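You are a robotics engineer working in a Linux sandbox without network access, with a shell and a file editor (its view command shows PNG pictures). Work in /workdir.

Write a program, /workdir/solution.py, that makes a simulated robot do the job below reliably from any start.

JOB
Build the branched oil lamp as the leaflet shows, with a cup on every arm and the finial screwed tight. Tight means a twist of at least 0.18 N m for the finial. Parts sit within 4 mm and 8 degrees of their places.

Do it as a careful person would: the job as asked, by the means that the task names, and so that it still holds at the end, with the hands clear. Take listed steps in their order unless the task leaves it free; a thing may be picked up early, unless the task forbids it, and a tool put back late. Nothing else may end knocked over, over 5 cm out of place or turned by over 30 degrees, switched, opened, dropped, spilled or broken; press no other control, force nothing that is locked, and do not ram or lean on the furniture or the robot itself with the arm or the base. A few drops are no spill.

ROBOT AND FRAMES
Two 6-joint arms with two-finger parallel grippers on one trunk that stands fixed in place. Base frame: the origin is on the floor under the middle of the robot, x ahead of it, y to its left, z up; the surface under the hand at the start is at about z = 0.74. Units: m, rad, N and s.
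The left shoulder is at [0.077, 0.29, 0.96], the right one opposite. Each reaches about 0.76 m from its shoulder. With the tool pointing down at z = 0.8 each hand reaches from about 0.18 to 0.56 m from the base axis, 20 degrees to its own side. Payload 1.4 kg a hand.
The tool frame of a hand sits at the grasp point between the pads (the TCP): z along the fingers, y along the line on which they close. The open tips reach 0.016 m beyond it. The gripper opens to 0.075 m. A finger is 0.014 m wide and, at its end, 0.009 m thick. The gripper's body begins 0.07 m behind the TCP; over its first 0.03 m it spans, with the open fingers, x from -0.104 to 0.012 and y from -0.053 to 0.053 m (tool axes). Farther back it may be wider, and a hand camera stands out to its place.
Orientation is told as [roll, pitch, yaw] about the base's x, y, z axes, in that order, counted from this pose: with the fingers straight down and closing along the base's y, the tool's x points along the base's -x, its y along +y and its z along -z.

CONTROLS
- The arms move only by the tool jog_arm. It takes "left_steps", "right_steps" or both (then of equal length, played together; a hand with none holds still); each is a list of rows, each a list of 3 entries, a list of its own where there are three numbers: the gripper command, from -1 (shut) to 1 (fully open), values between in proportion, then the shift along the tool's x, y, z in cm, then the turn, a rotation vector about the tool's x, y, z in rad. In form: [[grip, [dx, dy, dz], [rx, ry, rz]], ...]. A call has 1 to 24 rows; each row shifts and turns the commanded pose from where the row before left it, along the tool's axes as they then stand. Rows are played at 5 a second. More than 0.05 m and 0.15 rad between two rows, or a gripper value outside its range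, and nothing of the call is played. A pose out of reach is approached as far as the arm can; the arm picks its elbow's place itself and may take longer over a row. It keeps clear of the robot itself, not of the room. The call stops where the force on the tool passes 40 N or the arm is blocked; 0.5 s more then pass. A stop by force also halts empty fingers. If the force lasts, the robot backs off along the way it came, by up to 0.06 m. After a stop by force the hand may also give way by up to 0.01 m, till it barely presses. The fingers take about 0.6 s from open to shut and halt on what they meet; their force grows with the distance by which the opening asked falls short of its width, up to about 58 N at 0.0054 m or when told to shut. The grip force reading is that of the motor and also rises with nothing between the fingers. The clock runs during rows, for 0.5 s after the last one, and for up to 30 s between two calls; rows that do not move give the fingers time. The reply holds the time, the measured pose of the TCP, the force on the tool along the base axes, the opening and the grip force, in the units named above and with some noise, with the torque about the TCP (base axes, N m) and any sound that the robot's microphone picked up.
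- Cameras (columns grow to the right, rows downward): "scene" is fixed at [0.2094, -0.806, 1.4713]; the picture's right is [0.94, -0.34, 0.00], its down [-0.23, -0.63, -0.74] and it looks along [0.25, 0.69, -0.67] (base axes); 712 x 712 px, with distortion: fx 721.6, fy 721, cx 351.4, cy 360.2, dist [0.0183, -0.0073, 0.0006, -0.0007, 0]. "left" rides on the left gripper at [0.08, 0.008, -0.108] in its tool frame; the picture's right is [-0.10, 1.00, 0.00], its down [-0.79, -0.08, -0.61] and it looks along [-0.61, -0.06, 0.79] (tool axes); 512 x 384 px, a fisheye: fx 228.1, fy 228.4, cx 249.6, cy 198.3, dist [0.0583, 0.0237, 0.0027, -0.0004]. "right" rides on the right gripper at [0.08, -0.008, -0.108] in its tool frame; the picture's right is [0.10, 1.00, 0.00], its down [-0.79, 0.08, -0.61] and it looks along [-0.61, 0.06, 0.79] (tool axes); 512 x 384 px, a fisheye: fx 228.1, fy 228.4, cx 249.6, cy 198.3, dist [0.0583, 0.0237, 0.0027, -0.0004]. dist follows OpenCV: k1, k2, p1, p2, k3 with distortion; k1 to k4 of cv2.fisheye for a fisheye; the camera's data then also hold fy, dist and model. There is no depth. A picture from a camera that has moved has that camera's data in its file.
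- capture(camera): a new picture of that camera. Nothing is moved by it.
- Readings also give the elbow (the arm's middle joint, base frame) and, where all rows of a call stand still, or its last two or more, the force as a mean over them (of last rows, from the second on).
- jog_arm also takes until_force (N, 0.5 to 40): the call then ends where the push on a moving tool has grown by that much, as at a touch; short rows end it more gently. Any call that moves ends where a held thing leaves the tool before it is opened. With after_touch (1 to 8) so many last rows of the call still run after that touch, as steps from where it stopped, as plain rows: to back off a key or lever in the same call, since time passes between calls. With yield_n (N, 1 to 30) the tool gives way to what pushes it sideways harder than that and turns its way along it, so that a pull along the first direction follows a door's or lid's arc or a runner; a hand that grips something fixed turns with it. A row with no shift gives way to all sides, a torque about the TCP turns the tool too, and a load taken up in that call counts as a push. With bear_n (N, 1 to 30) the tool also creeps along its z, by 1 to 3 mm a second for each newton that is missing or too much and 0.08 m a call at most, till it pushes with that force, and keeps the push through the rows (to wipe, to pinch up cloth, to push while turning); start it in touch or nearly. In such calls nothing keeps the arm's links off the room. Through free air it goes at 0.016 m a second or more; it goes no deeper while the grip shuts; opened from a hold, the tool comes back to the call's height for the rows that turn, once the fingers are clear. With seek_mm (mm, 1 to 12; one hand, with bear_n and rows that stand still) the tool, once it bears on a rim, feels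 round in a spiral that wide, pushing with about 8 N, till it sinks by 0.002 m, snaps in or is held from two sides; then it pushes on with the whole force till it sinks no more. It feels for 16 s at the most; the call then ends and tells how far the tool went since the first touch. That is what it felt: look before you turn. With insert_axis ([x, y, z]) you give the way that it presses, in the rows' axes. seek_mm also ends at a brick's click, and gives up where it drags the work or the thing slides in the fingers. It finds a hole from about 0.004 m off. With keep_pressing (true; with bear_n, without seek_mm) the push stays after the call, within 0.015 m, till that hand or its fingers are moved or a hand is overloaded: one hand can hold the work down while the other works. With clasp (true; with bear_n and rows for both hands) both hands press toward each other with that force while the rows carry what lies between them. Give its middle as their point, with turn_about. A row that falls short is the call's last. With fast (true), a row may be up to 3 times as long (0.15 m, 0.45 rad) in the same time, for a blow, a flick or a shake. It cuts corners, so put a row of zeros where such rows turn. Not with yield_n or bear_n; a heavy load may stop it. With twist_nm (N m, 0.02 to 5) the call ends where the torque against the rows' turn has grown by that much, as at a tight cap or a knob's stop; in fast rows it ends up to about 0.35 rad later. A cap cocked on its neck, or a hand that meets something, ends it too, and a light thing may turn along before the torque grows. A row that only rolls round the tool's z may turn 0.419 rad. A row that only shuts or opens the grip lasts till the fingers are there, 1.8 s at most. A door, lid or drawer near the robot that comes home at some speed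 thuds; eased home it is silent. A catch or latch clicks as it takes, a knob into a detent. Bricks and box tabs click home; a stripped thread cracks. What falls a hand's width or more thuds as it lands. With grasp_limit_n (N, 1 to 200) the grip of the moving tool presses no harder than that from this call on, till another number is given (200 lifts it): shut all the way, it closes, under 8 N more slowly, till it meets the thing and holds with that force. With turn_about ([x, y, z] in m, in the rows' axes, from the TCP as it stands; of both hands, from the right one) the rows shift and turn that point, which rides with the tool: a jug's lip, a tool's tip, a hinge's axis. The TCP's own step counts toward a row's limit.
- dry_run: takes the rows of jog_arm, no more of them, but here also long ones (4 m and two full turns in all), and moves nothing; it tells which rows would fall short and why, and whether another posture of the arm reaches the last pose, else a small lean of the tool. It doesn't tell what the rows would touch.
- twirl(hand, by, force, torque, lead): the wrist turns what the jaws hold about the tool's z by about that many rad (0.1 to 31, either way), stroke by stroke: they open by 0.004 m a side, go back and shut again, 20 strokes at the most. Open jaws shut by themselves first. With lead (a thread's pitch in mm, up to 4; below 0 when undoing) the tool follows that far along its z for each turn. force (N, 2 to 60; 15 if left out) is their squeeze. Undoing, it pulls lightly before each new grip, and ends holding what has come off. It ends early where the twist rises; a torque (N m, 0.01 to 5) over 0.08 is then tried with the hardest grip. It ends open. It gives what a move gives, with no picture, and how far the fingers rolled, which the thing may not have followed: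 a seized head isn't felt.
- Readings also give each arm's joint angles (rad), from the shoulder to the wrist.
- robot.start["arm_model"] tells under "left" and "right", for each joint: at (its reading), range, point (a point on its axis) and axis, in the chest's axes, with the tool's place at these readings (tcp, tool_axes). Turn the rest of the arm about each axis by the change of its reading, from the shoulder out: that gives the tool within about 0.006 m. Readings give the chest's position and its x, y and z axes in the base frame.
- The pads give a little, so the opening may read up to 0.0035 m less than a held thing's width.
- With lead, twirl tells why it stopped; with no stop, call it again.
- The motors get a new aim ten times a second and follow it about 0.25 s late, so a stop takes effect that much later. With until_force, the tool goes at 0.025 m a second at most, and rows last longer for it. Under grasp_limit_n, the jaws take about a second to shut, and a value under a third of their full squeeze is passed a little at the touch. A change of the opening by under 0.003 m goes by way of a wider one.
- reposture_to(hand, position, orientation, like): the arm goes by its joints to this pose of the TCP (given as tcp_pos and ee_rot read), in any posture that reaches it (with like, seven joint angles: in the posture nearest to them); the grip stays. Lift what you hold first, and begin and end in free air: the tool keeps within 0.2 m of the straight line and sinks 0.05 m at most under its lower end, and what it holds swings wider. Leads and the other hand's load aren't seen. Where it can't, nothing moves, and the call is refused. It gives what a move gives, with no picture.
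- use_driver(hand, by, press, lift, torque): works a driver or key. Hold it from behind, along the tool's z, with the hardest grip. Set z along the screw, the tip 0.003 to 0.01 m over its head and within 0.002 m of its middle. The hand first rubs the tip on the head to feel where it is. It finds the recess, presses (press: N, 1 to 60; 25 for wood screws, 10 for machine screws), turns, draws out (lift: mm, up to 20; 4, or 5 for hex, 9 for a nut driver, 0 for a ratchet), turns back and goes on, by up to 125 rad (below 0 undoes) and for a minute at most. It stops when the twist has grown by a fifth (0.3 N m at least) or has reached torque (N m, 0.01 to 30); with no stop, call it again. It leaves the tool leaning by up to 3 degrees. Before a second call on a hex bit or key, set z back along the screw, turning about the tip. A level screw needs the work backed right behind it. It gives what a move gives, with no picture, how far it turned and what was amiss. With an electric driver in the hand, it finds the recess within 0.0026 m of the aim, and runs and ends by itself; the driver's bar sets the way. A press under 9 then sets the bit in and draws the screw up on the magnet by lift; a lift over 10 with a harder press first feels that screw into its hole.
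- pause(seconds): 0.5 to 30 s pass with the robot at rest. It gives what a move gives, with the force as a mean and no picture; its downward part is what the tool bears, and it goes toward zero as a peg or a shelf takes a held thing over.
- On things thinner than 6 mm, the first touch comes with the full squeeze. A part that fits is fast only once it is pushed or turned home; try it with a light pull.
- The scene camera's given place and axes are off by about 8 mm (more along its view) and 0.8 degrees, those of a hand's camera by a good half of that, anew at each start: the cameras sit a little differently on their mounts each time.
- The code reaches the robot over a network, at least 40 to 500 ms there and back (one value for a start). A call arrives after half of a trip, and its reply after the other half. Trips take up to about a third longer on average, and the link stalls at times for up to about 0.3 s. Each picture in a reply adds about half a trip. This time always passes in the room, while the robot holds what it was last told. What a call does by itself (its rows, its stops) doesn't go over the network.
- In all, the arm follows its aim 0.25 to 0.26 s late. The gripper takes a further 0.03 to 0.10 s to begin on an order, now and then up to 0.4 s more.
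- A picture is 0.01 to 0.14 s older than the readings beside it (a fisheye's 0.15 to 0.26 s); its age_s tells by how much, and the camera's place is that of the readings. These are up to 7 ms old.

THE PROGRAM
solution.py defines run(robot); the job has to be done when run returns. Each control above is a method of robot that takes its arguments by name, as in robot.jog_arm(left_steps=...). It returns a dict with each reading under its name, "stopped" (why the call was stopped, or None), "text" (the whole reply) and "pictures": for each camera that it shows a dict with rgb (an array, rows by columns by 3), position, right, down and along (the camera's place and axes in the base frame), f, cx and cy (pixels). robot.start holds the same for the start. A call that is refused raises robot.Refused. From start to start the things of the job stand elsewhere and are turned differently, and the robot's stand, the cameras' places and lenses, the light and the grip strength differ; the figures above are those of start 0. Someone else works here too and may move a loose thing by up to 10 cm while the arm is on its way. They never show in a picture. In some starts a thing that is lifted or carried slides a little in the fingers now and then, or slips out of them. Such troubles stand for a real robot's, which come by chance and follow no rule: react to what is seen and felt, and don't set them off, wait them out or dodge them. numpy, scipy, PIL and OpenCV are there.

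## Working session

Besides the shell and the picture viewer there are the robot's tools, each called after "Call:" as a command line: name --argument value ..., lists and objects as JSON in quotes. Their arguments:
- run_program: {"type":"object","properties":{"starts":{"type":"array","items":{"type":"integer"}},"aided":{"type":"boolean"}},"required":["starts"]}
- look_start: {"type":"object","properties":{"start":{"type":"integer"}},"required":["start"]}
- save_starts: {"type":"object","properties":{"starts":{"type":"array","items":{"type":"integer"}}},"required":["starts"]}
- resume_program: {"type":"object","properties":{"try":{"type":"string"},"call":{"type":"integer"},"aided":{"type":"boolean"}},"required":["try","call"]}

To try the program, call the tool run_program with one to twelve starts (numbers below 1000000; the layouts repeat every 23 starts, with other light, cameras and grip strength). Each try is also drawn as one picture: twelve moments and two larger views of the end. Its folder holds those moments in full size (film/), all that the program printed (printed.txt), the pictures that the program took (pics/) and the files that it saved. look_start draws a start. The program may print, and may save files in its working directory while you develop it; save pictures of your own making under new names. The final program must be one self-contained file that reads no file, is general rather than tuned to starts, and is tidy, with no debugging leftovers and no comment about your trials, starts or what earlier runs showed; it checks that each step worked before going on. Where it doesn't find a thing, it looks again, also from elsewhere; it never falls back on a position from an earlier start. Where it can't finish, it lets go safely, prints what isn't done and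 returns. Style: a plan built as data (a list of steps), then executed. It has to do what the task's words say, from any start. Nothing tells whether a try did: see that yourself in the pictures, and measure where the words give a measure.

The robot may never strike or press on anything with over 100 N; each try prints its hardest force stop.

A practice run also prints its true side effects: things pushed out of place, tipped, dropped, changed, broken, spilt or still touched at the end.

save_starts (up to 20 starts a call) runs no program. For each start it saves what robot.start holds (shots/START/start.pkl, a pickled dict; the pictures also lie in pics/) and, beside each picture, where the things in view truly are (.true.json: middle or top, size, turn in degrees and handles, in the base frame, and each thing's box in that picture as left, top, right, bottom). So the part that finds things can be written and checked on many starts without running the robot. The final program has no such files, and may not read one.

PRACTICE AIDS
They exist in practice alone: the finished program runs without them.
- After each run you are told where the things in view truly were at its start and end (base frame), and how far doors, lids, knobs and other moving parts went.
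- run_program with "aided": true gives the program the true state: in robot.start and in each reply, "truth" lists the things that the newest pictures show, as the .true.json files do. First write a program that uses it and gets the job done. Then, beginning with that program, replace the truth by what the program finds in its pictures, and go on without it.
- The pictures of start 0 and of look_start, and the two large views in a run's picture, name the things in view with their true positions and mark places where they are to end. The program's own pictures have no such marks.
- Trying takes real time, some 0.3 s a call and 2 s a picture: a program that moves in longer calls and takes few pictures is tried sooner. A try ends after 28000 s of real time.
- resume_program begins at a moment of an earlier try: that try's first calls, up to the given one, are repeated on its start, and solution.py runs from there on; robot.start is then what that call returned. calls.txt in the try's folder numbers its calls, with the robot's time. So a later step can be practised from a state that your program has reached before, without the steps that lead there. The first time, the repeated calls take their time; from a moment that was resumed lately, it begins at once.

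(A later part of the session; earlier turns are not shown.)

```bash
cd /workdir && cat src/bench.py src/grasp.py src/parts.py
```

```text
# ---------------------------------------------------------------- what is known of the table

UNSEEN = np.vstack([box((250, 650), (-300, 200), (950, 958), 0.02).skin, box((200, 700), 1600, (810, 815), 0.03).skin,
                    box((0, 400), 1600, (0, 5), 0.03).placed(pose(spin(1, -1.08), (0.64, 0, 0.76))).skin])
ASTRAY = turned([(0, 0), (110, 0), (110, 225), (0, 225)], 0.015).skin       # where a lamp that was moved may have its rod
SPOTS = np.array([(x, y, TABLE) for x in (0.36, 0.6) for y in (-0.45, -0.15, 0.15, 0.45)])


class Bench:
    """The hands, the things on the table, and what stands in the way."""
    LOW, HIGH = np.array([0.12, -0.8, TABLE - 0.0325]), np.array([0.8, 0.8, TABLE + 0.07])

    def __init__(self, robot):
        self.hands = [Hand(robot, side) for side in SIDES]
        self.hands[0].other, self.hands[1].other = self.hands[::-1]
        self.eyes, self.things, self.rng = Eyes(robot, self.hands), [], np.random.default_rng(0)
        self.fixed, self.last_seen, self.astray = Obstacles((UNSEEN, 0), (TRUNK, 0)), [], np.zeros((0, 3))
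        self.lamp, self.yaw_known, self.tight = None, False, False

    def loose(self, kind=None):
        """The parts that are not on the lamp."""
        return [thing for thing in self.things if thing not in self.lamp.family and kind in (None, thing.kind)]

    def mounted(self, kind):
        return [thing for thing in self.lamp.family if thing.kind == kind] if self.lamp else []

    def held(self):
        return [hand.load for hand in self.hands if hand.load]

    def nearest_hands(self, point):
        return sorted(self.hands, key=lambda hand: np.linalg.norm(shoulder(hand.side) - point))

    def missing(self):
        return {kind: count - sum(thing.kind == kind for thing in self.things) for kind, count in COUNTS.items()}

    def solids(self, without=()):
        return [thing.solid for thing in self.things if thing not in without]

    def obstacles(self, without=()):
        return self.fixed + Obstacles((skin_of(self.solids(without)), 0), (self.astray, 0))

    def around(self, hand, narrowly=False):
        """All that a hand has to keep clear of; the other arm gets a wider berth, unless there is no room for it."""
        return self.obstacles(hand.guests) + Obstacles((skin_of(hand.other.solids()), 0.002 if narrowly else 0.015))

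    def go(self, hand, tool):
        """Brings a hand to a pose through free air; the other hand makes way if it has to, unless it holds a part out."""
        q = hand.linkage.joints(tool)[0]
        crowded = Obstacles((skin_of(hand.other.solids()), 0), table=False).room(hand.solids(q[None]))[0] < 0.025
        if crowded and not hand.other.load or not hand.travel(q, self.around(hand), True):
            if not hand.other.load:
                self.park(hand.other)
            if not hand.travel(q, self.around(hand, narrowly=True), True):
                raise Trouble(f'the {hand.side} hand finds no way')

    def park(self, hand):
        if np.abs(hand.q - PARKED).max() > 0.1 and not hand.travel(PARKED, self.around(hand)):
            hand.travel(PARKED, self.around(hand, narrowly=True))

    def watch(self, hand, target, liking, distance=0.13, radius=0.03, avoid=Obstacles()):
        """A picture of a point from a direction that is liked; none if the hand finds no place for it."""
        obstacles = self.around(hand) + avoid
        solids = self.solids() * (radius < 0.1) + hand.other.solids(seen=True) + self.clutter.screens
        blockers = [(shape, at) for shape, at in solids if shape.depth(apply(inv(at), target)) > 0.012]
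        for q, _ in zip(self.eyes.viewpoint(hand, target, obstacles, blockers, distance, liking, radius), range(3)):
            if hand.travel(q, obstacles):
                return [self.eyes.look(hand)]
        return []

    def look_round(self, target, bearings, rise, distance, radius):
        """Pictures of a point by the nearer hand, from several bearings about its own."""
        hand = self.nearest_hands(target)[0]
        toward, views = unit((shoulder(hand.side) - target) * (1, 1, 0)), []
        self.park(hand.other)
        for bearing in bearings:
            liked = unit(spin(2, bearing) @ toward + rise * EZ)
            views += self.watch(hand, target, lambda directions: 6 * directions @ liked, distance, radius)
        return views

    def survey(self):
        """Looks all over the table, and finds the parts."""
        views = []
        for hand in self.hands:
            self.park(hand.other)
            views += [self.eyes.capture(hand) for q in SURVEY if hand.travel(q, self.around(hand))]
        self.park(self.hands[-1])
        views = self.eyes.chart(views)
        self.clutter = Clutter(views, self.hands[0].linkage.base(self.hands[0].linkage.numbers))
        self.search(views, self.LOW, self.HIGH)

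    def search(self, views, low, high):
        """Finds missing parts in a box of space."""
        for thing in Search(views, self.solids(), self.clutter).run(low, high, self.missing()):
            self.clutter.erase(*thing.solid)
            thing.lay(thing.at)
            if thing.kind == 'foot':
                if self.lamp is None:
                    self.lamp = thing
                    Thing('rod', thing.at).put(thing, thing.at, spread(0.2, 0.1))
                self.lamp.lay(pose(self.lamp.at[:3, :3], np.r_[thing.at[:2, 3], TABLE]))
                self.things, self.yaw_known = self.things + self.lamp.family, bool(self.mounted('cross hub'))
                self.align_lamp()
            else:
                self.things.append(thing)
                self.adopt(thing)
        self.clutter.update()
        self.fixed = Obstacles((self.clutter.points, 0.001), (apply(self.clutter.base, TRUNK), 0))
        if not any(self.missing().values()):
            self.astray = np.zeros((0, 3))

    def adopt(self, thing):
        """Counts a part that is found on its seat as mounted; so too one well down the rod, and the finial on its top."""
        highest = 0.012 if thing.kind == 'finial' else max(lead(thing.kind) - 0.035, 0.005)
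        seats = free_seats(self, thing.kind)
        for host, seat in sorted(seats, key=lambda entry: gap(entry[0].place @ entry[1], thing.at)[1]):
            x, y, z = thing.middle - apply(host.place @ seat, thing.shape.middle)
            if np.hypot(x, y) < 0.008 and -0.01 < z < highest:
                self.tight, thing.seat = False, seat
                return thing.put(host, host.place @ seat, looseness(thing.kind))
        return None

    def find_missing(self):
        """Looks for missing parts where they were last seen, and then all over the table."""
        near = self.last_seen or [SPOTS.mean(0)]
        for spot in self.last_seen + sorted(SPOTS, key=lambda spot: np.linalg.norm(spot - near, axis=1).min()):
            if any(self.missing().values()):
                views = self.look_round(spot, (-1.3, -0.5, 0.0, 0.5, 1.3), 1.2, 0.22, 0.1)
                reach = np.array([0.19, 0.19, 1.0])
                self.search(views, np.maximum(spot - reach, self.LOW), np.minimum(spot + reach, self.HIGH))
                if self.lamp in self.things and np.linalg.norm(self.lamp.at[:3, 3] - spot) < 0.15:
                    self.search(views, self.lamp.at[:3, 3] - (0.15, 0.15, 0), self.lamp.at[:3, 3] + (0.15, 0.15, 0.28))
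        self.last_seen = []

    def lose(self, thing):
        """Gives up the belief of where a thing is, but keeps clear of that place. The lamp is found again as a whole."""
        self.last_seen.append(np.r_[thing.middle[:2], TABLE])
        if thing not in self.held():
            self.astray = np.vstack([self.astray, skin_of([member.solid for member in thing.family])]
                                    + [apply(thing.at, ASTRAY)] * (thing is self.lamp))
        self.things = [other for other in self.things if other not in thing.family]
        thing.put(None, thing.place, thing.doubt)

    def align_lamp(self):
        """Looks at the lamp from two sides to learn just where it stands, and how its hubs are turned."""
        foot, family, tries = self.lamp, self.lamp.family, []
        views = self.look_round(apply(foot.at, 0.11 * EZ), (-0.7, 0.7), 0.7, 0.19, 0.1)
        start = [thing.at for thing in family]
        for yaw in np.radians(np.arange(0, 360, 10) if self.mounted('cross hub') else [0]):
            foot.at = start[0] @ pose(spin(2, yaw))
            seen = self.refit(family[:2] + [thing for thing in family if thing.kind.endswith(('hub', 'arm'))], views, True)
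            tries.append((borne_out(sum(seen.values(), [])), [thing.at for thing in family]))
            for thing, at in zip(family, start):
                thing.at = at
        for thing, at in zip(family, max(tries, key=lambda entry: entry[0])[1]):
            thing.at = at

    def refit(self, things, views, sweep=False, focus=None):
        """Fits things to new pictures, most of all about a point of focus; gives each thing's sightings."""
        seen = {}
        for thing in things:
            for link, _ in thing.chain:
                link.information = getattr(link, 'doubt', link.information)
            others = self.solids([thing]) + self.clutter.screens
            near = None if focus is None else apply(inv(thing.place), focus)
            seen[thing] = [Sighting(view, thing.shape, [(view, True)] + thing.chain,
                                    in_the_way(others, view, thing.middle, thing.shape.radius), thing.kind != 'rod', near)
                           for view in views]
        fit(sum(seen.values(), []), SWEPT if sweep else SWEPT[2:], sweep)
        for hand in self.hands:
            if hand.view in views and np.abs(hand.view.q - hand.q).max() < 0.01:
                hand.trust(hand.view)
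        return seen

    def confirm(self, thing, views):
        """Fits a thing to new pictures, from more first guesses if it has shifted; tells how surely it is there."""
        start, tries = thing.at, []
        doubt = np.linalg.cholesky(np.linalg.inv(thing.doubt))
        for attempt in range(36):
            thing.at = start @ twist(doubt @ self.rng.normal(0, 1.8 if attempt > 1 else 0, 6))
            sightings = sightings_of(thing, views, self.solids([thing]) + self.clutter.screens, fixed=True)
            thing.information = thing.doubt
            fit(sightings, SWEPT if attempt % 2 else WIDE, attempt % 2)
            tries.append((borne_out(sightings) + 0.1 * (attempt == 0), thing.at, [s.chain[0][0].at for s in sightings]))
            if max(entry[0] for entry in tries) > (0.75 if attempt < 10 else 0.5):
                break
        share, thing.at, cameras = max(tries, key=lambda entry: entry[0])
        before = [view.at for view in views]
        if share > 0.2:
            for view, at in zip(views, cameras):
                if view is not thing.chain[0][0]:
                    view.at = at
            sightings = self.refit([thing], views)[thing]
            if borne_out(sightings) > 0.4 or likeness(sightings) > 0.35:
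                return borne_out(sightings) + likeness(sightings) / 2
        thing.at = start
        for view, at in zip(views, before):
            view.at = at
        return 0.0

    def brass_at(self, thing, views):
        """From one where the pictures show brass all over a thing's place, to minus one; and at how many points."""
        points, seen = apply(thing.place, thing.shape.probes[0]), []
        screens = self.clutter.screens + [self.clutter.top] + [other.solid for other in self.things if other.kind == 'rod']
        for view in views:
            shown = view.sample(view.clear, points) > 0.9
            for shape, at in screens:
                shown &= ~shape.hides(apply(inv(at), points), apply(inv(at), view.at[:3, 3]))
            seen.extend(view.sample(widened(view.evidence, 2), points[shown]))
        return sum(seen) / (len(seen) + 5), len(seen)

    def gone(self, view):
        """The things on the table that a picture should show, and does not."""
        eye = view.at[:3, 3]
        near = [thing for thing in self.things if thing.host is None and np.linalg.norm(thing.middle - eye) < 0.35]
        return [thing for thing in near for brass, count in [self.brass_at(thing, [view])] if count > 40 and brass < -0.3]


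# ---------------------------------------------------------------- ways to hold the parts

def pinch(centre, axis, width, about=None, firm=True):
    """A line (mm) along which the fingers can close on a part, and an axis about which that line may be turned.

    A firm pinch holds the part well enough to mount it."""
    return np.array(centre) / 1000, unit(axis), width / 1000, about, firm


def arm_pinches(reach):
    pinches, bends = [pinch((0, 0, z), EY, 11.2) for z in (9, 10, 11, 12)], np.insert(arm_bends(reach), 1, 0, 1)
    for a, b in zip(bends[:3], bends[1:]):
        for s in (0.35, 0.5, 0.65):
            pinches.append(pinch(a + s * (b - a), EY, 6.9, unit(b - a), False))
    ends = [((0, 0, -0.3), EZ, 30.8), ((0, 0, -11), EX, 7),
            ((reach, 0, 23.6), EX, 18.8, EZ), ((reach / 2 - 1, 0, 12), EX, reach + 9)]
    return pinches + [pinch(*end, firm=False) for end in ends if end[2] < 65] * 2


PINCHES = {
    'foot': [pinch((0, 0, z), axis, 9) for z in (50, 65, 80, 110, 165, 185) for axis in (EX, EY)],
    'dish': [pinch((0, 0, 16), EY, 24, EZ)],
    'short baluster': [pinch((0, 0, 15), EY, 35.8, EZ), pinch((0, 0, 15), EZ, 30, firm=False)],
    'tall baluster': [pinch((0, 0, 30), EY, 26.8, EZ), pinch((0, 0, 58), EY, 24.8, EZ),
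                      pinch((0, 0, 30), EZ, 60, firm=False)],
    'cross hub': [pinch((0, 0, 10), axis, 58.2) for axis in (EX, EY)] * 2
    + [pinch(21 * side, EZ, 18, firm=False) for side in (EX, EY, -EX, -EY)],
    'straight hub': [pinch((0, 0, 10), EY, 22.2), pinch((0, 0, 10), EX, 58.2)] * 2
    + [pinch((x, 0, 9), EY, 22.2, firm=False) for x in (-19, 19)],
    'long arm': arm_pinches(85),
    'short arm': arm_pinches(48.6),
    'cup': [pinch((0, 0, 24), EY, 40.6, EZ)] * 3 + [pinch((0, 0, 1), EY, 19, EZ, False)],
    'bowl': [pinch((0, 0, 33), EY, 53, EZ)] * 3 + [pinch((0, 0, 2), EY, 24.6, EZ, False)],
    'finial': [pinch((0, 0, 7), EY, 26.8, EZ)],
}


class Grasps:
    """A stack of tool poses on a part, in the part's axes.

    Each has the part's width there, how wide the fingers come, how far beyond the TCP they pinch, a cost, whether it is
    firm, and the pose in which the fingers come: a lying arm may be met askew, for they turn it as they close."""

    def __init__(self, tools, width, opening, depth, cost, firm, start=None):
        self.tools, self.width, self.opening, self.depth, self.cost, self.firm = tools, width, opening, depth, cost, firm
        self.start = tools if start is None else start

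    def __len__(self):
        return len(self.width)

    def __getitem__(self, index):
        return Grasps(*(np.asarray(column)[index] for column in vars(self).values()))

    def repeated(self, count):
        return self[None][np.zeros(count, int)]

    @property
    def pinch(self):
        """The point of the part between the pads."""
        return self.tools[..., :3, 3] + self.tools[..., :3, 2] * np.asarray(self.depth)[..., None]

    def pivoted(self, angle):
        """The grasps after the tool has turned about the line along which the fingers close."""
        R = self.tools[..., :3, :3] @ spin(1, angle)
        tools = pose(R, self.pinch - R[..., 2] * np.asarray(self.depth)[..., None])
        return Grasps(tools, self.width, self.opening, self.depth, self.cost, self.firm)

    @classmethod
    def drawn(cls, kind, rng, firm, place=None, count=40000):
        """Grasps at random on the firm pinches of a part, or on all; given its place, such as clear the table."""
        pinches, columns = [p for p in PINCHES[kind] if p[4] or not firm], []
        n, up = count // len(pinches), EZ if place is None else place[2, :3]
        for centre, axis, width, about, _ in pinches:
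            y = np.outer(rng.choice((-1, 1), 5 * n), axis)
            if about is not None:
                y = Rotation.from_rotvec(np.outer(rng.uniform(0, 2 * np.pi, 5 * n), about)).apply(y)
            y = y[np.argsort(np.abs(y @ up) + 0.05 * rng.random(5 * n))[:n]]
            z = unit(np.cross(y, rng.normal(size=(n, 3)) + 1.2 * np.cross(y, up)))
            if kind == 'finial' and firm:           # from above, with a lean that keeps the wrist off its stops
                z = unit(np.cross(y, EZ) * rng.uniform(0.15, 0.35, (n, 1)) - EZ)
            depth = rng.uniform(0.011, 0.013, n) if kind == 'finial' and firm else rng.uniform(-0.004, 0.012, n)
            x, spare = np.cross(y, z), rng.choice((0.006, 0.01, 0.016), n)
            aside = np.clip(rng.normal(0.003 * (x @ up), 0.002), -0.004, 0.004) * (not firm)
            skew = rng.uniform(-0.75, 0.75, n) * rng.integers(0, 2, n) * (width < 0.008 and about is not None)
            opening = np.minimum(width + spare + 0.025 * np.abs(skew), Hand.OPEN)
            if place is not None:
                above = apply(place, centre)[2] - TABLE + aside * (x @ up) - 0.007 * np.abs(x @ up)
                above -= (opening / 2 + 0.009) * np.abs(y @ up) + rng.uniform(0.0007, 0.003, n)
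                depth = np.maximum(depth, 0.016 - above / np.maximum(-z @ up, 1e-3))
            cost = 5000 * (depth - 0.002) ** 2 + 20000 * aside ** 2 + 0.003 / spare + 2 * np.abs(skew)
            cost += 0.6 * firm * np.arccos(np.clip(-z[:, 2], -1, 1)) ** 2
            if kind in HUBS and about is EZ:        # an arm's thin disc is easily missed, most of all from its flat side
                cost += 2 * (1 - np.abs(y @ axis)) + 500 * np.maximum(depth - 0.013 + 0.006 * np.abs(z[:, 2]), 0)
            tools = pose(np.stack([x, y, z], -1), aside[:, None] * x - depth[:, None] * z)
            start = pose(Rotation.from_rotvec(np.outer(skew, up)).as_matrix(), centre) @ tools
            columns.append((moved(tools, centre), np.full(n, width), opening, depth, cost, np.full(n, firm), start))
        grasps = cls(*map(np.concatenate, zip(*columns)))
        return grasps[grasps.depth < 0.0135]

    def as_held(self, hand):
        """This grasp, as it has turned out in the hand."""
        return Grasps(hand.grasp, self.width, self.opening, apply(inv(hand.grasp), self.pinch)[2], 0.0, self.firm)


def drawn_back(tool, distance):
    return tool @ shift(z=-distance)


# ---------------------------------------------------------------- the parts (mm; each stands on its origin)

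SOCKET = 21.0


def arm_bends(reach):
    return np.array([(0, 6.7), (0.326 * reach, 17.3), (0.62 * reach, 7), (reach - 5.5, 7), (reach - 1.6, 8.6),
                     (reach, 12.5), (reach, 21.5)])


def lamp_arm(reach):
    """An arm; its origin is where the block sits on the hub, and x points to the cup."""
    bends, shape = arm_bends(reach), box(7, 7, (-15.7, 0)) + box(11.2, 11.2, (0, 15.1))
    for a, b in zip(bends, bends[1:]):
        shape += tube(a, b, 3.45)
    seat = turned([(0, 21), (5, 21), (9.4, 22.7), (9.4, 24.5), (2.8, 24.5), (2.8, 32), (0, 32)])
    return (shape + seat.placed(shift(x=reach / 1000))).tidied()


def hub(lobes):
    turns = [pose(spin(2, 2 * np.pi * k / lobes)) for k in range(lobes)]
    lobe = [(26.2, -11.1), (28.2, -10.3), (29.1, -8.2), (29.1, 8.2), (28.2, 10.3), (26.2, 11.1), (11.1, 11.1)]
    corners = np.vstack([lobe[:7 if lobes == 4 else 6] @ T[:2, :2].T for T in turns])
    body = sum((box(58, 22, (0, 18)).placed(T) for T in turns[:lobes // 2]), Shape()).tidied()
    holes = sum((square_hole(SOCKET, 7.7, 18).placed(T) for T in turns), square_hole(0, 8.9, 18))
    return Shape(body.solids, body.skin, prism_edges(corners, 0, 17.7)) + holes


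def rod(side=8.0, taper=195.6, neck=201.8, top=217.6):
    square = np.array([(-1, -1), (1, -1), (1, 1), (-1, 1)]) / 2
    cone = np.vstack([np.c_[square * side, [taper] * 4], np.c_[square * 5.8, [neck] * 4]]) / 1000
    thread = turned([(0, neck), (3.7, neck), (3.7, top - 1.2), (2.7, top), (0, top)])
    return (box(side, side, (23, taper)) + convex(cone) + thread).tidied()


SHAPES = {
    'foot': turned([(0, 0), (73, 0), (73, 7.5), (45, 15), (14, 24), (0, 24)], 0.006),
    'rod': rod(),
    'dish': turned([(0, 0), (47, 0), (58, 6.5), (61.5, 11), (60, 11), (47, 3), (12, 3), (12, 22), (6, 22), (6, 18)], 0.005),
    'short baluster': turned([(0, 0), (12, 0), (12.4, 3.3), (16.7, 9), (17.9, 15), (17, 20), (11.9, 27), (12.3, 30),
                              (6.1, 30), (6.1, 26)]),
    'tall baluster': turned([(0, 0), (12.4, 0), (12.4, 2.7), (9.4, 9), (9.2, 17.5), (13.2, 26), (13.4, 33.3), (9.4, 41.8),
                             (9.2, 51.3), (12.2, 56.4), (12.5, 60), (6.1, 60), (6.1, 56)]),
    'cross hub': hub(4),
    'straight hub': hub(2),
    'long arm': lamp_arm(85),
    'short arm': lamp_arm(48.6),
    'cup': turned([(0, 0), (9.5, 0), (9.2, 1.8), (7.2, 4.5), (7.6, 8.9), (15.4, 12.3), (19.4, 18.2), (20.5, 26.5),
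                   (19.6, 27.8), (18, 22), (8, 13), (0, 12)]),
    'bowl': turned([(0, 0), (12.3, 0), (12.3, 2.3), (9.3, 8), (9.7, 15.7), (22.1, 23), (25.8, 28.1), (26.6, 36.8),
                    (25.4, 36.8), (20, 26), (9.5, 24), (9.5, 36.6), (6.2, 36.6), (6.2, 33)]),
    'finial': turned([(0, 0), (10.5, 0), (12.9, 2.4), (13.2, 11.8), (7.8, 16.3), (7.7, 18), (10.5, 23.5), (6.9, 32.9),
                      (1.5, 43), (0, 43)]),
}
WEIGHTS = {'foot': 18, 'rod': 1, 'dish': 3, 'short baluster': 1.6, 'tall baluster': 1.4, 'cross hub': 2.6,
           'straight hub': 1.6, 'long arm': 0.65, 'short arm': 0.5, 'cup': 0.65, 'bowl': 1.3, 'finial': 1.2}      # N
COUNTS = {kind: {'long arm': 4, 'short arm': 2, 'cup': 6}.get(kind, 1) for kind in SHAPES if kind != 'rod'}
```

```bash
cd /workdir && cat src/hand.py src/eyes.py; cat lg.sh vw.py ovs.py
```

```text
# ---------------------------------------------------------------- moving a hand

class Trouble(Exception):
    """A step did not work out."""


class Slip(Trouble):
    """A part has slipped out of the fingers."""

    def __init__(self, thing):
        super().__init__(f'the {thing.kind} slipped out of the fingers')
        self.thing = thing


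class Hand:
    """One arm with its gripper and camera: its readings, its command, and its ways of moving."""
    OPEN = 0.075
    LEVER = np.array([0.4, 0.45, 0.35, 0.28, 0.2, 0.12])      # how far the hand moves for a turn of each joint
    FRICTION = np.radians([0.14, 0.45, -0.35, 0.32, 0.14, -0.17])     # how far each joint may stick off its aim
    STIFFNESS = np.array([80, 80, 80, 10, 10, 10])                    # N m per rad
    SHAKE = np.r_[np.linspace(2, 0.4, 14) * (-1) ** np.arange(14), 0]     # a dying shake brings the joints to their aims

    def __init__(self, robot, side):
        self.robot, self.side, self.linkage = robot, side, Linkage(side)
        self.offset, self.opening, self.guests, self.hold, self.other = np.eye(4), self.OPEN, [], None, None
        self.lens, self.view, self.rng = Lens(robot.start['pictures'][side]), None, np.random.default_rng(0)
        self.sure, self.reply, self.contact, self.bias = True, robot.start, np.zeros(3), np.zeros(6)
        self.note(robot.start)
        self.command = self.reading

    def note(self, reply):
        turn = Rotation.from_euler('xyz', reply[self.side + '_ee_rot']).as_matrix()
        self.reading = pose(turn @ DOWN, reply[self.side + '_tcp_pos'])
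        self.q, self.width = inverse(self.side, self.reading)[0], reply[self.side + '_width']
        self.force = np.array(reply.get(self.side + '_mean force', reply[self.side + '_contact_force']), float)
        self.torque = np.array(reply[self.side + '_torque'], float)

    def call(self, control, **arguments):
        self.reply = getattr(self.robot, control)(**arguments)
        self.note(self.reply)
        self.other.note(self.reply)

    @property
    def tool(self):
        """Where the tool truly is."""
        return self.offset @ self.linkage.tool(self.q)

    def joints(self, tool):
        return self.linkage.joints(inv(self.offset) @ tool)

    def rough_joints(self, tool):
        """Joint angles without the small bends, and their room: quick for many poses."""
        q, room = inverse(self.side, inv(self.linkage.base(self.linkage.numbers)) @ tool)
        q = q - self.linkage.numbers[:6]
        return q, np.minimum(room, np.minimum(q - Q_LOW, Q_HIGH - q).min(-1))

    def solids(self, q=None, width=None, seen=False):
        """The solids of the gripper, and then those of the limbs."""
        frames = [self.offset @ f for f in self.linkage.frames(self.q if q is None else q)]
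        return (gripper(self.side, frames[5], self.width if width is None else width, seen)
                + [(shape, frames[k]) for k, shape in LIMBS])

    @property
    def place(self):
        """Where the camera truly is."""
        return self.tool @ self.linkage.mount

    @property
    def chain(self):
        return [(self.view, False)]

    def trust(self, view):
        """Corrects the hand's place by that of its newest picture."""
        self.offset = view.at @ inv(self.linkage.tool(view.q) @ self.linkage.mount)

    @property
    def load(self):
        return self.guests[0] if self.guests else None

    @property
    def weight(self):
        return sum(WEIGHTS[thing.kind] for load in self.guests for thing in load.family)

    @property
    def grasp(self):
        """The tool's pose on what it holds."""
        return inv(self.linkage.mount @ self.load.at)

    def bulk(self, q=None, width=None):
        """The solids of the arm and of what it holds."""
        solids, back = self.solids(q, width), inv(self.tool)
        return solids + [(thing.shape, solids[0][1] @ back @ thing.place) for load in self.guests for thing in load.family]

    def room(self, obstacles, q, enough=Obstacles.AMPLE, least=-0.004):
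        return np.minimum(obstacles.room(self.bulk(q), enough, least), self.off_trunk(q, self.width, enough, least))

    def off_trunk(self, q, width, enough, least):
        """How much nearer to the trunk the robot would let the gripper come."""
        return KEEP_OUT.room(gripper(self.side, forward(self.side, q), width), enough, least)

    def play(self, aims, rest=0, **options):
        """Plays commanded poses as rows; tells why they were cut short, if they were."""
        aims = list(aims) + [aims[-1] if len(aims) else self.command] * rest
        grip = float(np.clip(2 * self.opening / self.OPEN - 1, -1, 1))
        for first in range(0, len(aims), 24):
            batch = [self.command] + aims[first:first + 24]
            moves = [untwist(inv(a) @ b) for a, b in zip(batch, batch[1:])]
            rows = [[grip, (100 * m[:3]).tolist(), m[3:].tolist()] for m in moves]
            self.call('jog_arm', **{self.side + '_steps': rows}, **options)
            stop = self.reply['stopped'] or ('out of reach' in self.reply['text'] and 'out of reach')
            self.command = self.reading if stop else batch[-1]
            if stop and self.load and 'left the tool' in stop:
                raise Slip(self.load)
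            if stop:
                return stop
        return None

    def braced(self, q):
        """What to ask of the soft joints, so that they come to these angles under the load and the contact that is meant."""
        rates = (forward(self.side, q + 1e-6 * np.eye(6)) - forward(self.side, q))[:, :3, 3] / 1e-6
        q = q + self.bias - rates @ (self.contact - self.weight * EZ) / self.STIFFNESS
        return np.clip(q, Q_LOW + (0.01, 0.01, 0.35, 0.01, 0.01, 0.01), Q_HIGH - 0.01)

    def aims(self, corners):
        """Commanded poses along straight lines between joint angles, in steps that a row allows."""
        aims, last, corners = [], self.command, [self.braced(q) for q in corners]
        for a, b in zip([inverse(self.side, self.command)[0]] + list(corners), corners):
            n = 1
            while True:
                leg = forward(self.side, a + np.linspace(0, 1, n + 1)[1:, None] * (b - a))
                worst = max(max(d / 0.04, t / 0.14) for d, t in map(gap, [last] + list(leg), leg))
                if worst <= 1:
                    break
                n = max(n + 1, int(n * worst))
            aims, last = aims + list(leg), leg[-1]
        return aims

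    def route(self, goal, obstacles, margin=0.012):
        """Joint angles, one after the other, that lead freely to the goal; None if there are none."""
        rng, ends = self.rng, np.array([self.q, goal])
        tools, slack = forward(self.side, ends), np.minimum(self.room(obstacles, ends) - 0.002, margin)
        away = [moved(T, d) for T in tools for d in (0.05 * EZ, 0.12 * EZ, 0.2 * EZ, -0.05 * T[:3, 2], -0.12 * T[:3, 2])]
        lifted, reach = inverse(self.side, np.array(away))
        drawn = ends[rng.integers(0, 2, 90)] + rng.normal(0, 0.3, (90, 6)) * (1, 0.6, 0.6, 1, 1, 1) - (0, 0.2, 0.2, 0, 0, 0)
        nodes = np.clip(np.vstack([lifted[reach > -0.4], drawn]), Q_LOW + 0.15, Q_HIGH - 0.15)
        nodes[:, 2] = np.maximum(nodes[:, 2], 0.6)
        nodes = np.vstack([ends, nodes])
        cost = np.linalg.norm((nodes[:, None] - nodes) * self.LEVER, axis=-1) + 0.03
        checked = set()
        for attempt in range(150):
            if attempt == 1:
                cramped = 2 + np.nonzero(self.room(obstacles, nodes[2:], margin) < margin)[0]
                cost[cramped], cost[:, cramped] = 0, 0
            before, path = dijkstra(cost, indices=0, return_predecessors=True)[1], [1]
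            while path[0] > 0:
                path.insert(0, before[path[0]])
            if path[0] < 0:
                return None
            for a, b in zip(path, path[1:]):
                if (a, b) not in checked:
                    s = steps(cost[a, b], 0.012)
                    q = nodes[a] + s[:, None] * (nodes[b] - nodes[a])
                    need = (slack + 0.2 * np.linalg.norm((q[:, None] - ends) * self.LEVER, axis=-1) - 0.003).min(1)
                    if (self.room(obstacles, q, margin) < np.minimum(need, margin)).any():
                        cost[a, b] = cost[b, a] = 0
                        break
                    checked.add((a, b))
            else:
                return nodes[path[1:]]
        return None

    def follow(self, tools, shake=False, **options):
        """Leads the tool along true poses, making up for the joints' friction."""
        path, room = self.joints(np.array(tools))
        if room.min() < -0.25:
            return 'out of reach'
        corners, way = [], np.zeros(6)
        for last, q in zip([self.q] + list(path), path):
            way = np.clip(way + (q - last) / 0.002, -1, 1)
            corners.append(q + np.abs(self.FRICTION) * way)
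        if shake:
            corners[-1:] = path[-1] + np.outer(self.SHAKE, self.FRICTION)
        return self.play(self.aims(corners), 1, **options)

    def glide(self, tool, pace=0.015, **options):
        """Moves the tool straight to a true pose."""
        start = self.tool
        distance, angle = gap(start, tool)
        n = max(pieces(distance, pace), pieces(angle, 0.1))
        return self.follow([between(start, tool, s) for s in np.arange(1, n + 1) / n], **options)

    def settle(self, tool, within=0.0012):
        """Glides through free air to a pose, and corrects till the readings agree."""
        bias, pushed = self.bias, np.zeros(3)
        for _ in range(4):
            stop = self.glide(tool, shake=True)
            (distance, angle), short = gap(self.tool, tool), (tool - self.tool)[:3, 3]
            if stop or distance > 0.015 or short @ pushed > 0.0067 ** 2:
                self.bias = bias
                raise Trouble(f'the {self.side} hand was held up')
            gain = np.clip(distance / 0.005, 0.45, 0.85)
            self.bias, pushed = self.bias + gain * (self.joints(tool)[0] - self.q), pushed + gain * short
            if distance < within and angle < 10 * within:
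                break

    def travel(self, goal, obstacles, shake=False):
        """Goes through free air to these joint angles; tells whether it got there. If stopped, it backs off."""
        self.offset, self.bias, self.contact = np.eye(4), np.zeros(6), np.zeros(3)
        for _ in range(3):
            route = self.route(goal, obstacles)
            if route is None:
                continue
            way = np.sign(goal - np.vstack([self.q, route])[-2])
            end = goal + np.outer(self.SHAKE, self.FRICTION) if shake else [goal + 0.8 * way * np.abs(self.FRICTION)]
            trail = [self.command] + self.aims([q for q in route for _ in range(2)] + list(end))
            if not self.play(trail[1:], 1):
                if shake and not self.load:
                    self.command = between(self.command, self.reading, 0.3)
                return True
            came = np.argmin([np.dot(gap(self.reading, aim), (1, 0.2)) for aim in trail])
            self.play(self.aims(inverse(self.side, np.array(trail[:max(came, 1)][:-4:-1]))[0]), 1)
        return False

    def grip(self, opening, **options):
        self.opening = min(opening, self.OPEN)
        return self.play([], 2, **options)


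# ---------------------------------------------------------------- looking

SURVEY = np.radians([[52, -3, 99, 60, 109, 72], [-3, 8, 101, 50, 109, 82], [-20, 10, 95, 56, 103, 105],
                     [28, 9, 88, 57, 85, -11], [24, 7, 92, 51, 69, -79], [10, -9, 112, 37, 60, -103],
                     [-18, 1, 110, 47, 61, -103], [-26, 10, 115, 36, 101, -106], [-53, -3, 116, 64, 73, -59],
                     [-46, 7, 112, 37, 67, -87], [-28, -5, 112, 53, 59, -44], [-36, 8, 119, 29, 71, -28]])
PARKED = np.radians([-50, -10, 100, 65, 90, 0])


class Eyes:
    """Takes pictures with the hands' cameras and tells where they were taken from."""

    def __init__(self, robot, hands):
        self.robot, self.hands, self.map = robot, hands, None

    def capture(self, hand):
        picture = self.robot.capture(camera=hand.side)['pictures'][hand.side]
        view = View(picture, hand.lens, hand.place, hand.side)
        view.q, hand.view = hand.q, view
        own = hand.solids(seen=True)
        covered = np.zeros(view.hidden.shape, np.uint8)
        for shape, at in own[:2] + own[4:] + hand.other.solids(seen=True):
            X = apply(inv(view.at) @ at, shape.skin)
            X = X[X[:, 2] > 0.15 * np.linalg.norm(X, axis=1)]
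            if len(X) > 2:
                cv2.fillConvexPoly(covered, cv2.convexHull(view.lens.project(X).round().astype(np.int32)), 1)
        view.hidden = cv2.dilate(covered, np.ones((7, 7), np.uint8)) > 0
        return view

    def chart(self, views):
        """Makes the table's map from first pictures, and learns from them how the arms truly stand."""
        placed = [max(views[:4], key=lambda v: v.table().sum())]
        self.map = TableMap(placed)
        for lap in range(4):
            before = len(placed)
            for view in views + views:
                if view not in placed and self.map.locate(view, wide=True):
                    self.map.add(view)
                    placed.append(view)
            if len(placed) < 4 or (lap > 1 and len(placed) == before):
                break
            self.map.adjust(placed)
            for hand in self.hands:
                hand.linkage.sightings = [v for v in placed if v.side == hand.side]
            calibrate([hand.linkage for hand in self.hands if hand.linkage.sightings])
            placed = [v for hand in self.hands for v in hand.linkage.believable()]
            self.map = TableMap(placed)
            for hand in self.hands:
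                for view in views:
                    if view.side == hand.side and view not in placed:
                        view.at = hand.linkage.tool(view.q) @ hand.linkage.mount
        if any(len(hand.linkage.sightings) < 5 for hand in self.hands):
            raise Trouble('the pictures of the table do not fit together')
        for view in placed:
            view.information = spread(0.4, 0.08)
        for hand in self.hands:
            hand.linkage.sightings = []
        return placed

    def look(self, hand):
        """A new picture; where the table tells its place, the hand's place is corrected too."""
        view = self.glance(hand)
        if self.map.locate(view):
            hand.trust(view)
        return view

    def glance(self, hand):
        """A new picture from where the joints' readings put the camera."""
        view = self.capture(hand)
        view.information = spread(2, 0.4)
        return view

    def viewpoint(self, hand, target, obstacles, blockers, distance, liking, radius=0.03):
        """Joint angles from which the hand's camera sees the target freely, from a direction that is liked."""
        rng, n = hand.rng, 20000
        q = rng.uniform(Q_LOW + 0.15, Q_HIGH - 0.15, (n, 6))
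        q[:, :3], q[:, 3] = (0, 0, 1.5), rng.uniform(-1.0, 2.1, n)
        heading = np.arctan2(*(target - shoulder(hand.side))[1::-1])
        q[:, 0] = -SIGN[hand.side] * heading + rng.uniform(-0.7, 0.7, n)
        cameras, span = forward(hand.side, q) @ hand.linkage.mount, distance * (1 + 1.1 * rng.random(n) ** 1.5)
        rim, pixels = np.minimum(radius / span * 228, 70), rng.uniform((-230, -190), (230, 20), (n, 2))
        framed = (np.linalg.norm(pixels, axis=1) < 255 - rim) & (np.abs(pixels[:, 1] + 85) < 105 - rim)
        framed &= (pixels[:, 1] < -35 - rim) | (np.abs(pixels[:, 0]) > 85 + rim)
        toward = -np.einsum('nij,nj->ni', cameras[:, :3, :3], hand.lens.rays(pixels + (253, 195)))
        cameras[:, :3, 3] = target + span[:, None] * toward
        q, reach = hand.linkage.joints(cameras @ inv(hand.linkage.mount))
        cost = np.log(span / distance) - liking(toward) + 0.5 * np.linalg.norm((q - hand.q) * hand.LEVER, axis=1)
        order = np.nonzero(framed & (reach > 0.12) & (cameras[:, 2, 3] > TABLE + 0.035))[0]
        probes = target + np.vstack([np.zeros(3), 0.25 * radius * np.eye(3), -0.25 * radius * np.eye(3)[:2]])
        for batch in np.array_split(order[np.argsort(cost[order])], 1 + len(order) // 100):
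            for k in batch[hand.room(obstacles, q[batch], 0.015, 0.014) > 0.014]:
                eye = cameras[k, :3, 3]
                if not any(shape.hides(apply(inv(at), probes), apply(inv(at), eye)).any() for shape, at in blockers):
                    yield q[k]
#!/bin/bash
# lg.sh RUN from to [grep -v pattern]
awk -F'|' -v a=$2 -v b=$3 '$1+0>=a && $1+0<=b' /workdir/runs/$1*/log.txt | grep -v "== \|checkpoint\|done real" | grep -v "${4:-zzzz}" | cut -c1-${W:-210}
import sys,cv2,glob,numpy as np
run=sys.argv[1]; ims=[]
for n in map(int,sys.argv[2:]):
    f=sorted(glob.glob(f'/workdir/runs/{run}/views/*.png'),key=lambda f:abs(int(f[-8:-4])-n))[0]
    im=cv2.imread(f)[...,:3].copy(); cv2.putText(im,f[-8:-4],(5,20),0,0.6,(0,255,255),2); ims.append(im)
while len(ims)%3 and len(ims)>3: ims.append(ims[0]*0)
cv2.imwrite('/workdir/v/m.png',np.vstack([np.hstack(ims[i:i+3]) for i in range(0,len(ims),3)]))
import cv2,numpy as np,glob,sys
# ovs.py RUN start:n,n,n ... [-w width]
run=sys.argv[1]; rows=[]; W=512
for a in sys.argv[2:]:
    if a.startswith('w='): W=int(a[2:]); continue
    s,ns=a.split(':')
    for n in ns.split(','):
        for f in sorted(glob.glob(f'/workdir/runs/{run}_start{s}/ov/{int(n):04d}*.jpg'))[:1]:
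            im=cv2.imread(f)[:,:W]; rows.append(np.pad(im,((0,0),(0,W-im.shape[1]),(0,0))))
k=max(1536//W,1)
while len(rows)%k: rows.append(rows[0]*0)
cv2.imwrite('v/m.png',np.vstack([np.hstack(rows[i:i+k]) for i in range(0,len(rows),k)]))
```

```bash
cd /workdir && W=190 ./lg.sh 028_start71 720 900 "settle\|glide" | head -120
```

```text
720|1664   tap [-2.88  0.12] [-2.6  -0.16  0.47]
726|1673   fit straight hub [ 1.6 -1.9  0.7 -0.3  0.3  0.2] l=0.55 s=0.74/109,0.44/48,0.54/51 | rod [ 0.6 -0.6  0.   0.   0.   0.1] l=-0.01 s=0.35/55,0.59/124,0.58/115 loc [0, 0, 1]
726|1673   off [-0.58 -2.55  3.63 -0.28  0.56  0.09]
728|1680   tap [0. 0.] [-0.19  0.18  0.72]
729|1681   tap [-0.52  0.47] [-0.08  0.59  0.83]
730|1683   tap [ 0.09 -0.99] [ 0.39 -0.51  0.84]
731|1685   tap [0.74 0.96] [0.13 1.09 0.95]
732|1687   tap [-1.38 -0.24] [-0.89 -0.4   1.14]
733|1689   tap [ 1.32 -0.84] [ 0.47 -0.53  0.81]
734|1690   tap [-0.45  1.66] [-0.85  0.81  1.05]
735|1692   tap [-0.85 -1.64] [-2.35 -2.7   0.98]
736|1694   tap [1.86 0.68] [ 0.53 -0.86  1.  ]
737|1696   tap [-1.94  0.8 ] [-1.5   0.37  0.79]
738|1698   tap [ 0.94 -2.  ] [ 0.62 -3.    0.64]
739|1700   tap [0.69 2.22] [0.46 0.63 1.01]
740|1702   tap [-2.1  -1.22] [-1.45 -2.21  0.6 ]
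741|1703   tap [ 2.47 -0.54] [ 1.77 -0.33  0.63]
742|1705   tap [-1.51  2.14] [-3.19  2.01  0.74]
743|1707   tap [-0.35 -2.69] [-1.27 -3.3   0.52]
744|1709   tap [2.14 1.81] [0.95 0.82 0.6 ]
745|1711   tap [-2.88  0.12] [-2.82  1.89  0.92]
751|1720   fit straight hub [ 1.3  0.9  0.8  0.4 -0.1  0. ] l=0.56 s=0.70/109,0.53/51,0.49/75 | rod [ 0.8  0.3  0.1 -0.   0.   0. ] l=0.04 s=0.72/48,0.61/115,0.41/116 loc [0, 0, 1]
751|1720   off [ 0.73 -0.3   3.39 -0.05 -0.28  0.04]
753|1726   tap [0. 0.] [ 0.18 -0.49  1.76]
754|1728   tap [-0.52  0.47] [-0.89  0.01  1.36]
755|1730   tap [ 0.09 -0.99] [-0.3  -1.65  1.31]
756|1732   tap [0.74 0.96] [0.11 0.31 1.58]
757|1734   tap [-1.38 -0.24] [-2.49 -2.63  1.39]
758|1736   tap [ 1.32 -0.84] [ 0.97 -2.15  1.52]
759|1738   tap [-0.45  1.66] [-0.46 -0.15  1.53]
760|1739   tap [-0.85 -1.64] [-0.74 -1.68  1.64]
761|1741   tap [1.86 0.68] [0.35 0.15 1.62]
762|1743   tap [-1.94  0.8 ] [-2.    0.87  1.58]
763|1745   tap [ 0.94 -2.  ] [-0.97 -2.88  1.43]
764|1747   tap [0.69 2.22] [-0.36  1.49  1.26]
765|1748   tap [-2.1  -1.22] [-2.35 -1.61  1.39]
766|1750   tap [ 2.47 -0.54] [ 2.31 -1.03  1.56]
767|1752   tap [-1.51  2.14] [-0.59  1.77  1.73]
768|1754   tap [-0.35 -2.69] [-0.55 -2.67  1.47]
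769|1756   tap [2.14 1.81] [2.98 1.09 1.7 ]
770|1758   tap [-2.88  0.12] [-1.5   0.3   1.73]
776|1767   fit straight hub [ 0.7 -0.1 -0.4 -0.2 -0.1  0. ] l=0.54 s=0.70/109,0.42/81,0.58/43 | rod [-0.4  0.   0.   0.  -0.   0.1] l=0.04 s=0.66/45,0.40/116,0.60/114 loc [0, 0, 1]
776|1767   off [ 1.26 -1.4   1.58 -0.63 -0.17 -0.24]
778|1773   tap [0. 0.] [0.88 0.07 0.92]
779|1775   tap [-0.52  0.47] [-0.95  0.9   0.84]
780|1777   tap [ 0.09 -0.99] [ 0.68 -0.62  1.03]
781|1779   tap [0.74 0.96] [0.81 0.19 0.86]
782|1780   tap [-1.38 -0.24] [-0.21 -0.12  1.4 ]
783|1782   tap [ 1.32 -0.84] [ 2.17 -0.61  1.26]
784|1784   tap [-0.45  1.66] [-0.14  2.37  0.83]
785|1786   tap [-0.85 -1.64] [-0.13 -1.21  1.21]
786|1788   tap [1.86 0.68] [2.19 1.25 0.92]
787|1790   tap [-1.94  0.8 ] [-2.29 -0.22  1.07]
788|1791   tap [ 0.94 -2.  ] [ 0.64 -1.72  0.71]
789|1793   tap [0.69 2.22] [0.65 1.2  0.88]
790|1795   tap [-2.1  -1.22] [-3.05 -2.51  1.16]
791|1797   tap [ 2.47 -0.54] [2.06 0.06 1.02]
792|1799   tap [-1.51  2.14] [-2.42  1.2   0.84]
793|1800   tap [-0.35 -2.69] [ 0.44 -1.13  1.01]
794|1802   tap [2.14 1.81] [2.12 1.37 1.07]
795|1804   tap [-2.88  0.12] [-2.65  1.27  1.19]
797|1807 PRINT mount straight hub 1 of 1: the straight hub does not go on the rod
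797|1807   plan_direct right straight hub[ 358. -106.  994.] cpu 0.1 50
797|1807  > seat right straight hub pivot -0.00 drop 0.000 tilt 4
799|1812   fit straight hub [ 0.  -0.   0.1  0.  -0.1 -0. ] l=0.69 s=0.72/109 loc [1]
802|1817   fit straight hub [ 1.1 -0.5  3.   0.1  0.2 -0.1] l=0.64 s=0.70/109,0.91/22 | rod [-0.3  0.3 -0.1 -0.  -0.  -0.1] l=-0.02 s=0.64/91,0.56/96 loc [0, 1]
802|1817   off [-0.42 -0.36 28.35  0.19 -0.12  0.05]
809|1835   fit straight hub [-4.7 -5.   1.9 -0.1  0.8  0.3] l=0.51 s=0.75/109,1.00/23,0.36/116 | rod [ 1.1 -0.3  0.  -0.  -0.  -0.1] l=0.00 s=0.49/65,0.71/96,0.55/89 loc [0, 0, 1]
809|1835   off [-7.63  0.94  4.67  0.29  0.61  0.29]
811|1841   tap [0. 0.] [0.02 0.55 0.11]
812|1843   tap [-0.52  0.47] [ 0.4   0.82 -0.12]
813|1845   tap [ 0.09 -0.99] [ 0.27 -0.96 -0.17]
814|1847   tap [0.74 0.96] [0.42 0.46 0.12]
815|1849   tap [-1.38 -0.24] [-1.6  -0.37  0.02]
816|1850   tap [ 1.32 -0.84] [ 2.46 -0.46 -0.1 ]
817|1852   tap [-0.45  1.66] [0.54 2.73 0.06]
818|1854   tap [-0.85 -1.64] [-0.87 -1.49  0.18]
819|1856   tap [1.86 0.68] [ 1.23  1.16 -0.37]
820|1858   tap [-1.94  0.8 ] [-1.39  1.11  0.17]
821|1860   tap [ 0.94 -2.  ] [ 1.07 -1.94 -0.33]
822|1862   tap [0.69 2.22] [ 1.91  4.29 -0.16]
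823|1863   tap [-2.1  -1.22] [-1.14 -1.47  0.14]
824|1865   tap [ 2.47 -0.54] [ 3.07 -1.61 -0.01]
825|1867   tap [-1.51  2.14] [-0.27  1.84  0.2 ]
826|1869   tap [-0.35 -2.69] [ 0.05 -1.96  0.13]
827|1871   tap [2.14 1.81] [ 2.33  2.64 -0.23]
828|1872   tap [-2.88  0.12] [-3.47  1.3   0.07]
833|1879   fit straight hub [-0.2  0.3 -0.8  0.3 -0.7 -0.2] l=0.54 s=0.71/109,0.53/108,0.79/28 | rod [-1.   0.1 -0.   0.  -0.   0.2] l=-0.06 s=0.68/48,0.41/92,0.76/123 loc [0, 0, 1]
833|1879   off [ 1.03 -0.75  3.65 -0.44 -0.59 -0.35]
835|1885   tap [0. 0.] [-0.26  0.82 -0.97]
836|1887   tap [-0.52  0.47] [ 0.13  0.32 -1.17]
837|1889   tap [ 0.09 -0.99] [ 0.62 -0.95 -1.02]
838|1891   tap [0.74 0.96] [ 1.09  0.88 -1.01]
839|1892   tap [-1.38 -0.24] [ 0.79 -0.19 -0.99]
840|1894   tap [ 1.32 -0.84] [ 2.32 -0.34 -0.84]
841|1896   tap [-0.45  1.66] [-0.48  1.87 -1.02]
842|1898   tap [-0.85 -1.64] [-1.02 -1.29 -0.68]
843|1900   tap [1.86 0.68] [ 2.84  1.24 -0.88]
844|1902   tap [-1.94  0.8 ] [-1.74  1.31 -0.79]
845|1903   tap [ 0.94 -2.  ] [ 1.47 -2.06 -1.13]
846|1905   tap [0.69 2.22] [ 1.29  3.14 -0.99]
847|1907   tap [-2.1  -1.22] [-1.66 -0.85 -0.63]
848|1909   tap [ 2.47 -0.54] [ 4.19 -0.05 -0.87]
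849|1911   tap [-1.51  2.14] [-0.29  3.24 -0.79]
850|1912   tap [-0.35 -2.69] [ 0.66 -1.98 -0.96]
851|1914   tap [2.14 1.81] [ 3.75  3.33 -0.83]
852|1916   tap [-2.88  0.12] [-2.43  0.73 -0.66]
858|1925   fit straight hub [-1.2 -1.   0.9 -0.4 -0.2  0. ] l=0.60 s=0.73/109,0.82/22,0.52/103 | rod [ 0.7 -0.4 -0.   0.   0.   0.1] l=-0.01 s=0.60/55,0.81/111,0.58/89 loc [0, 0, 1]
858|1925   off [-1.64  0.91  2.91 -0.52  0.22 -0.16]
860|1931   tap [0. 0.] [ 0.92 -0.02  0.02]
861|1933   tap [-0.52  0.47] [0.04 1.17 0.  ]
862|1935   tap [ 0.09 -0.99] [ 0.79 -1.42 -0.05]
863|1937   tap [0.74 0.96] [ 1.02  0.18 -0.28]
864|1939   tap [-1.38 -0.24] [-0.03 -0.47 -0.13]
865|1940   tap [ 1.32 -0.84] [ 2.29  0.57 -0.12]
866|1942   tap [-0.45  1.66] [ 0.86  1.68 -0.18]
867|1944   tap [-0.85 -1.64] [ 0.35 -1.26  0.08]
868|1946   tap [1.86 0.68] [ 2.04  0.89 -0.18]
869|1948   tap [-1.94  0.8 ] [-0.45  1.95  0.08]
870|1950   tap [ 0.94 -2.  ] [ 2.46 -0.44 -0.11]
```

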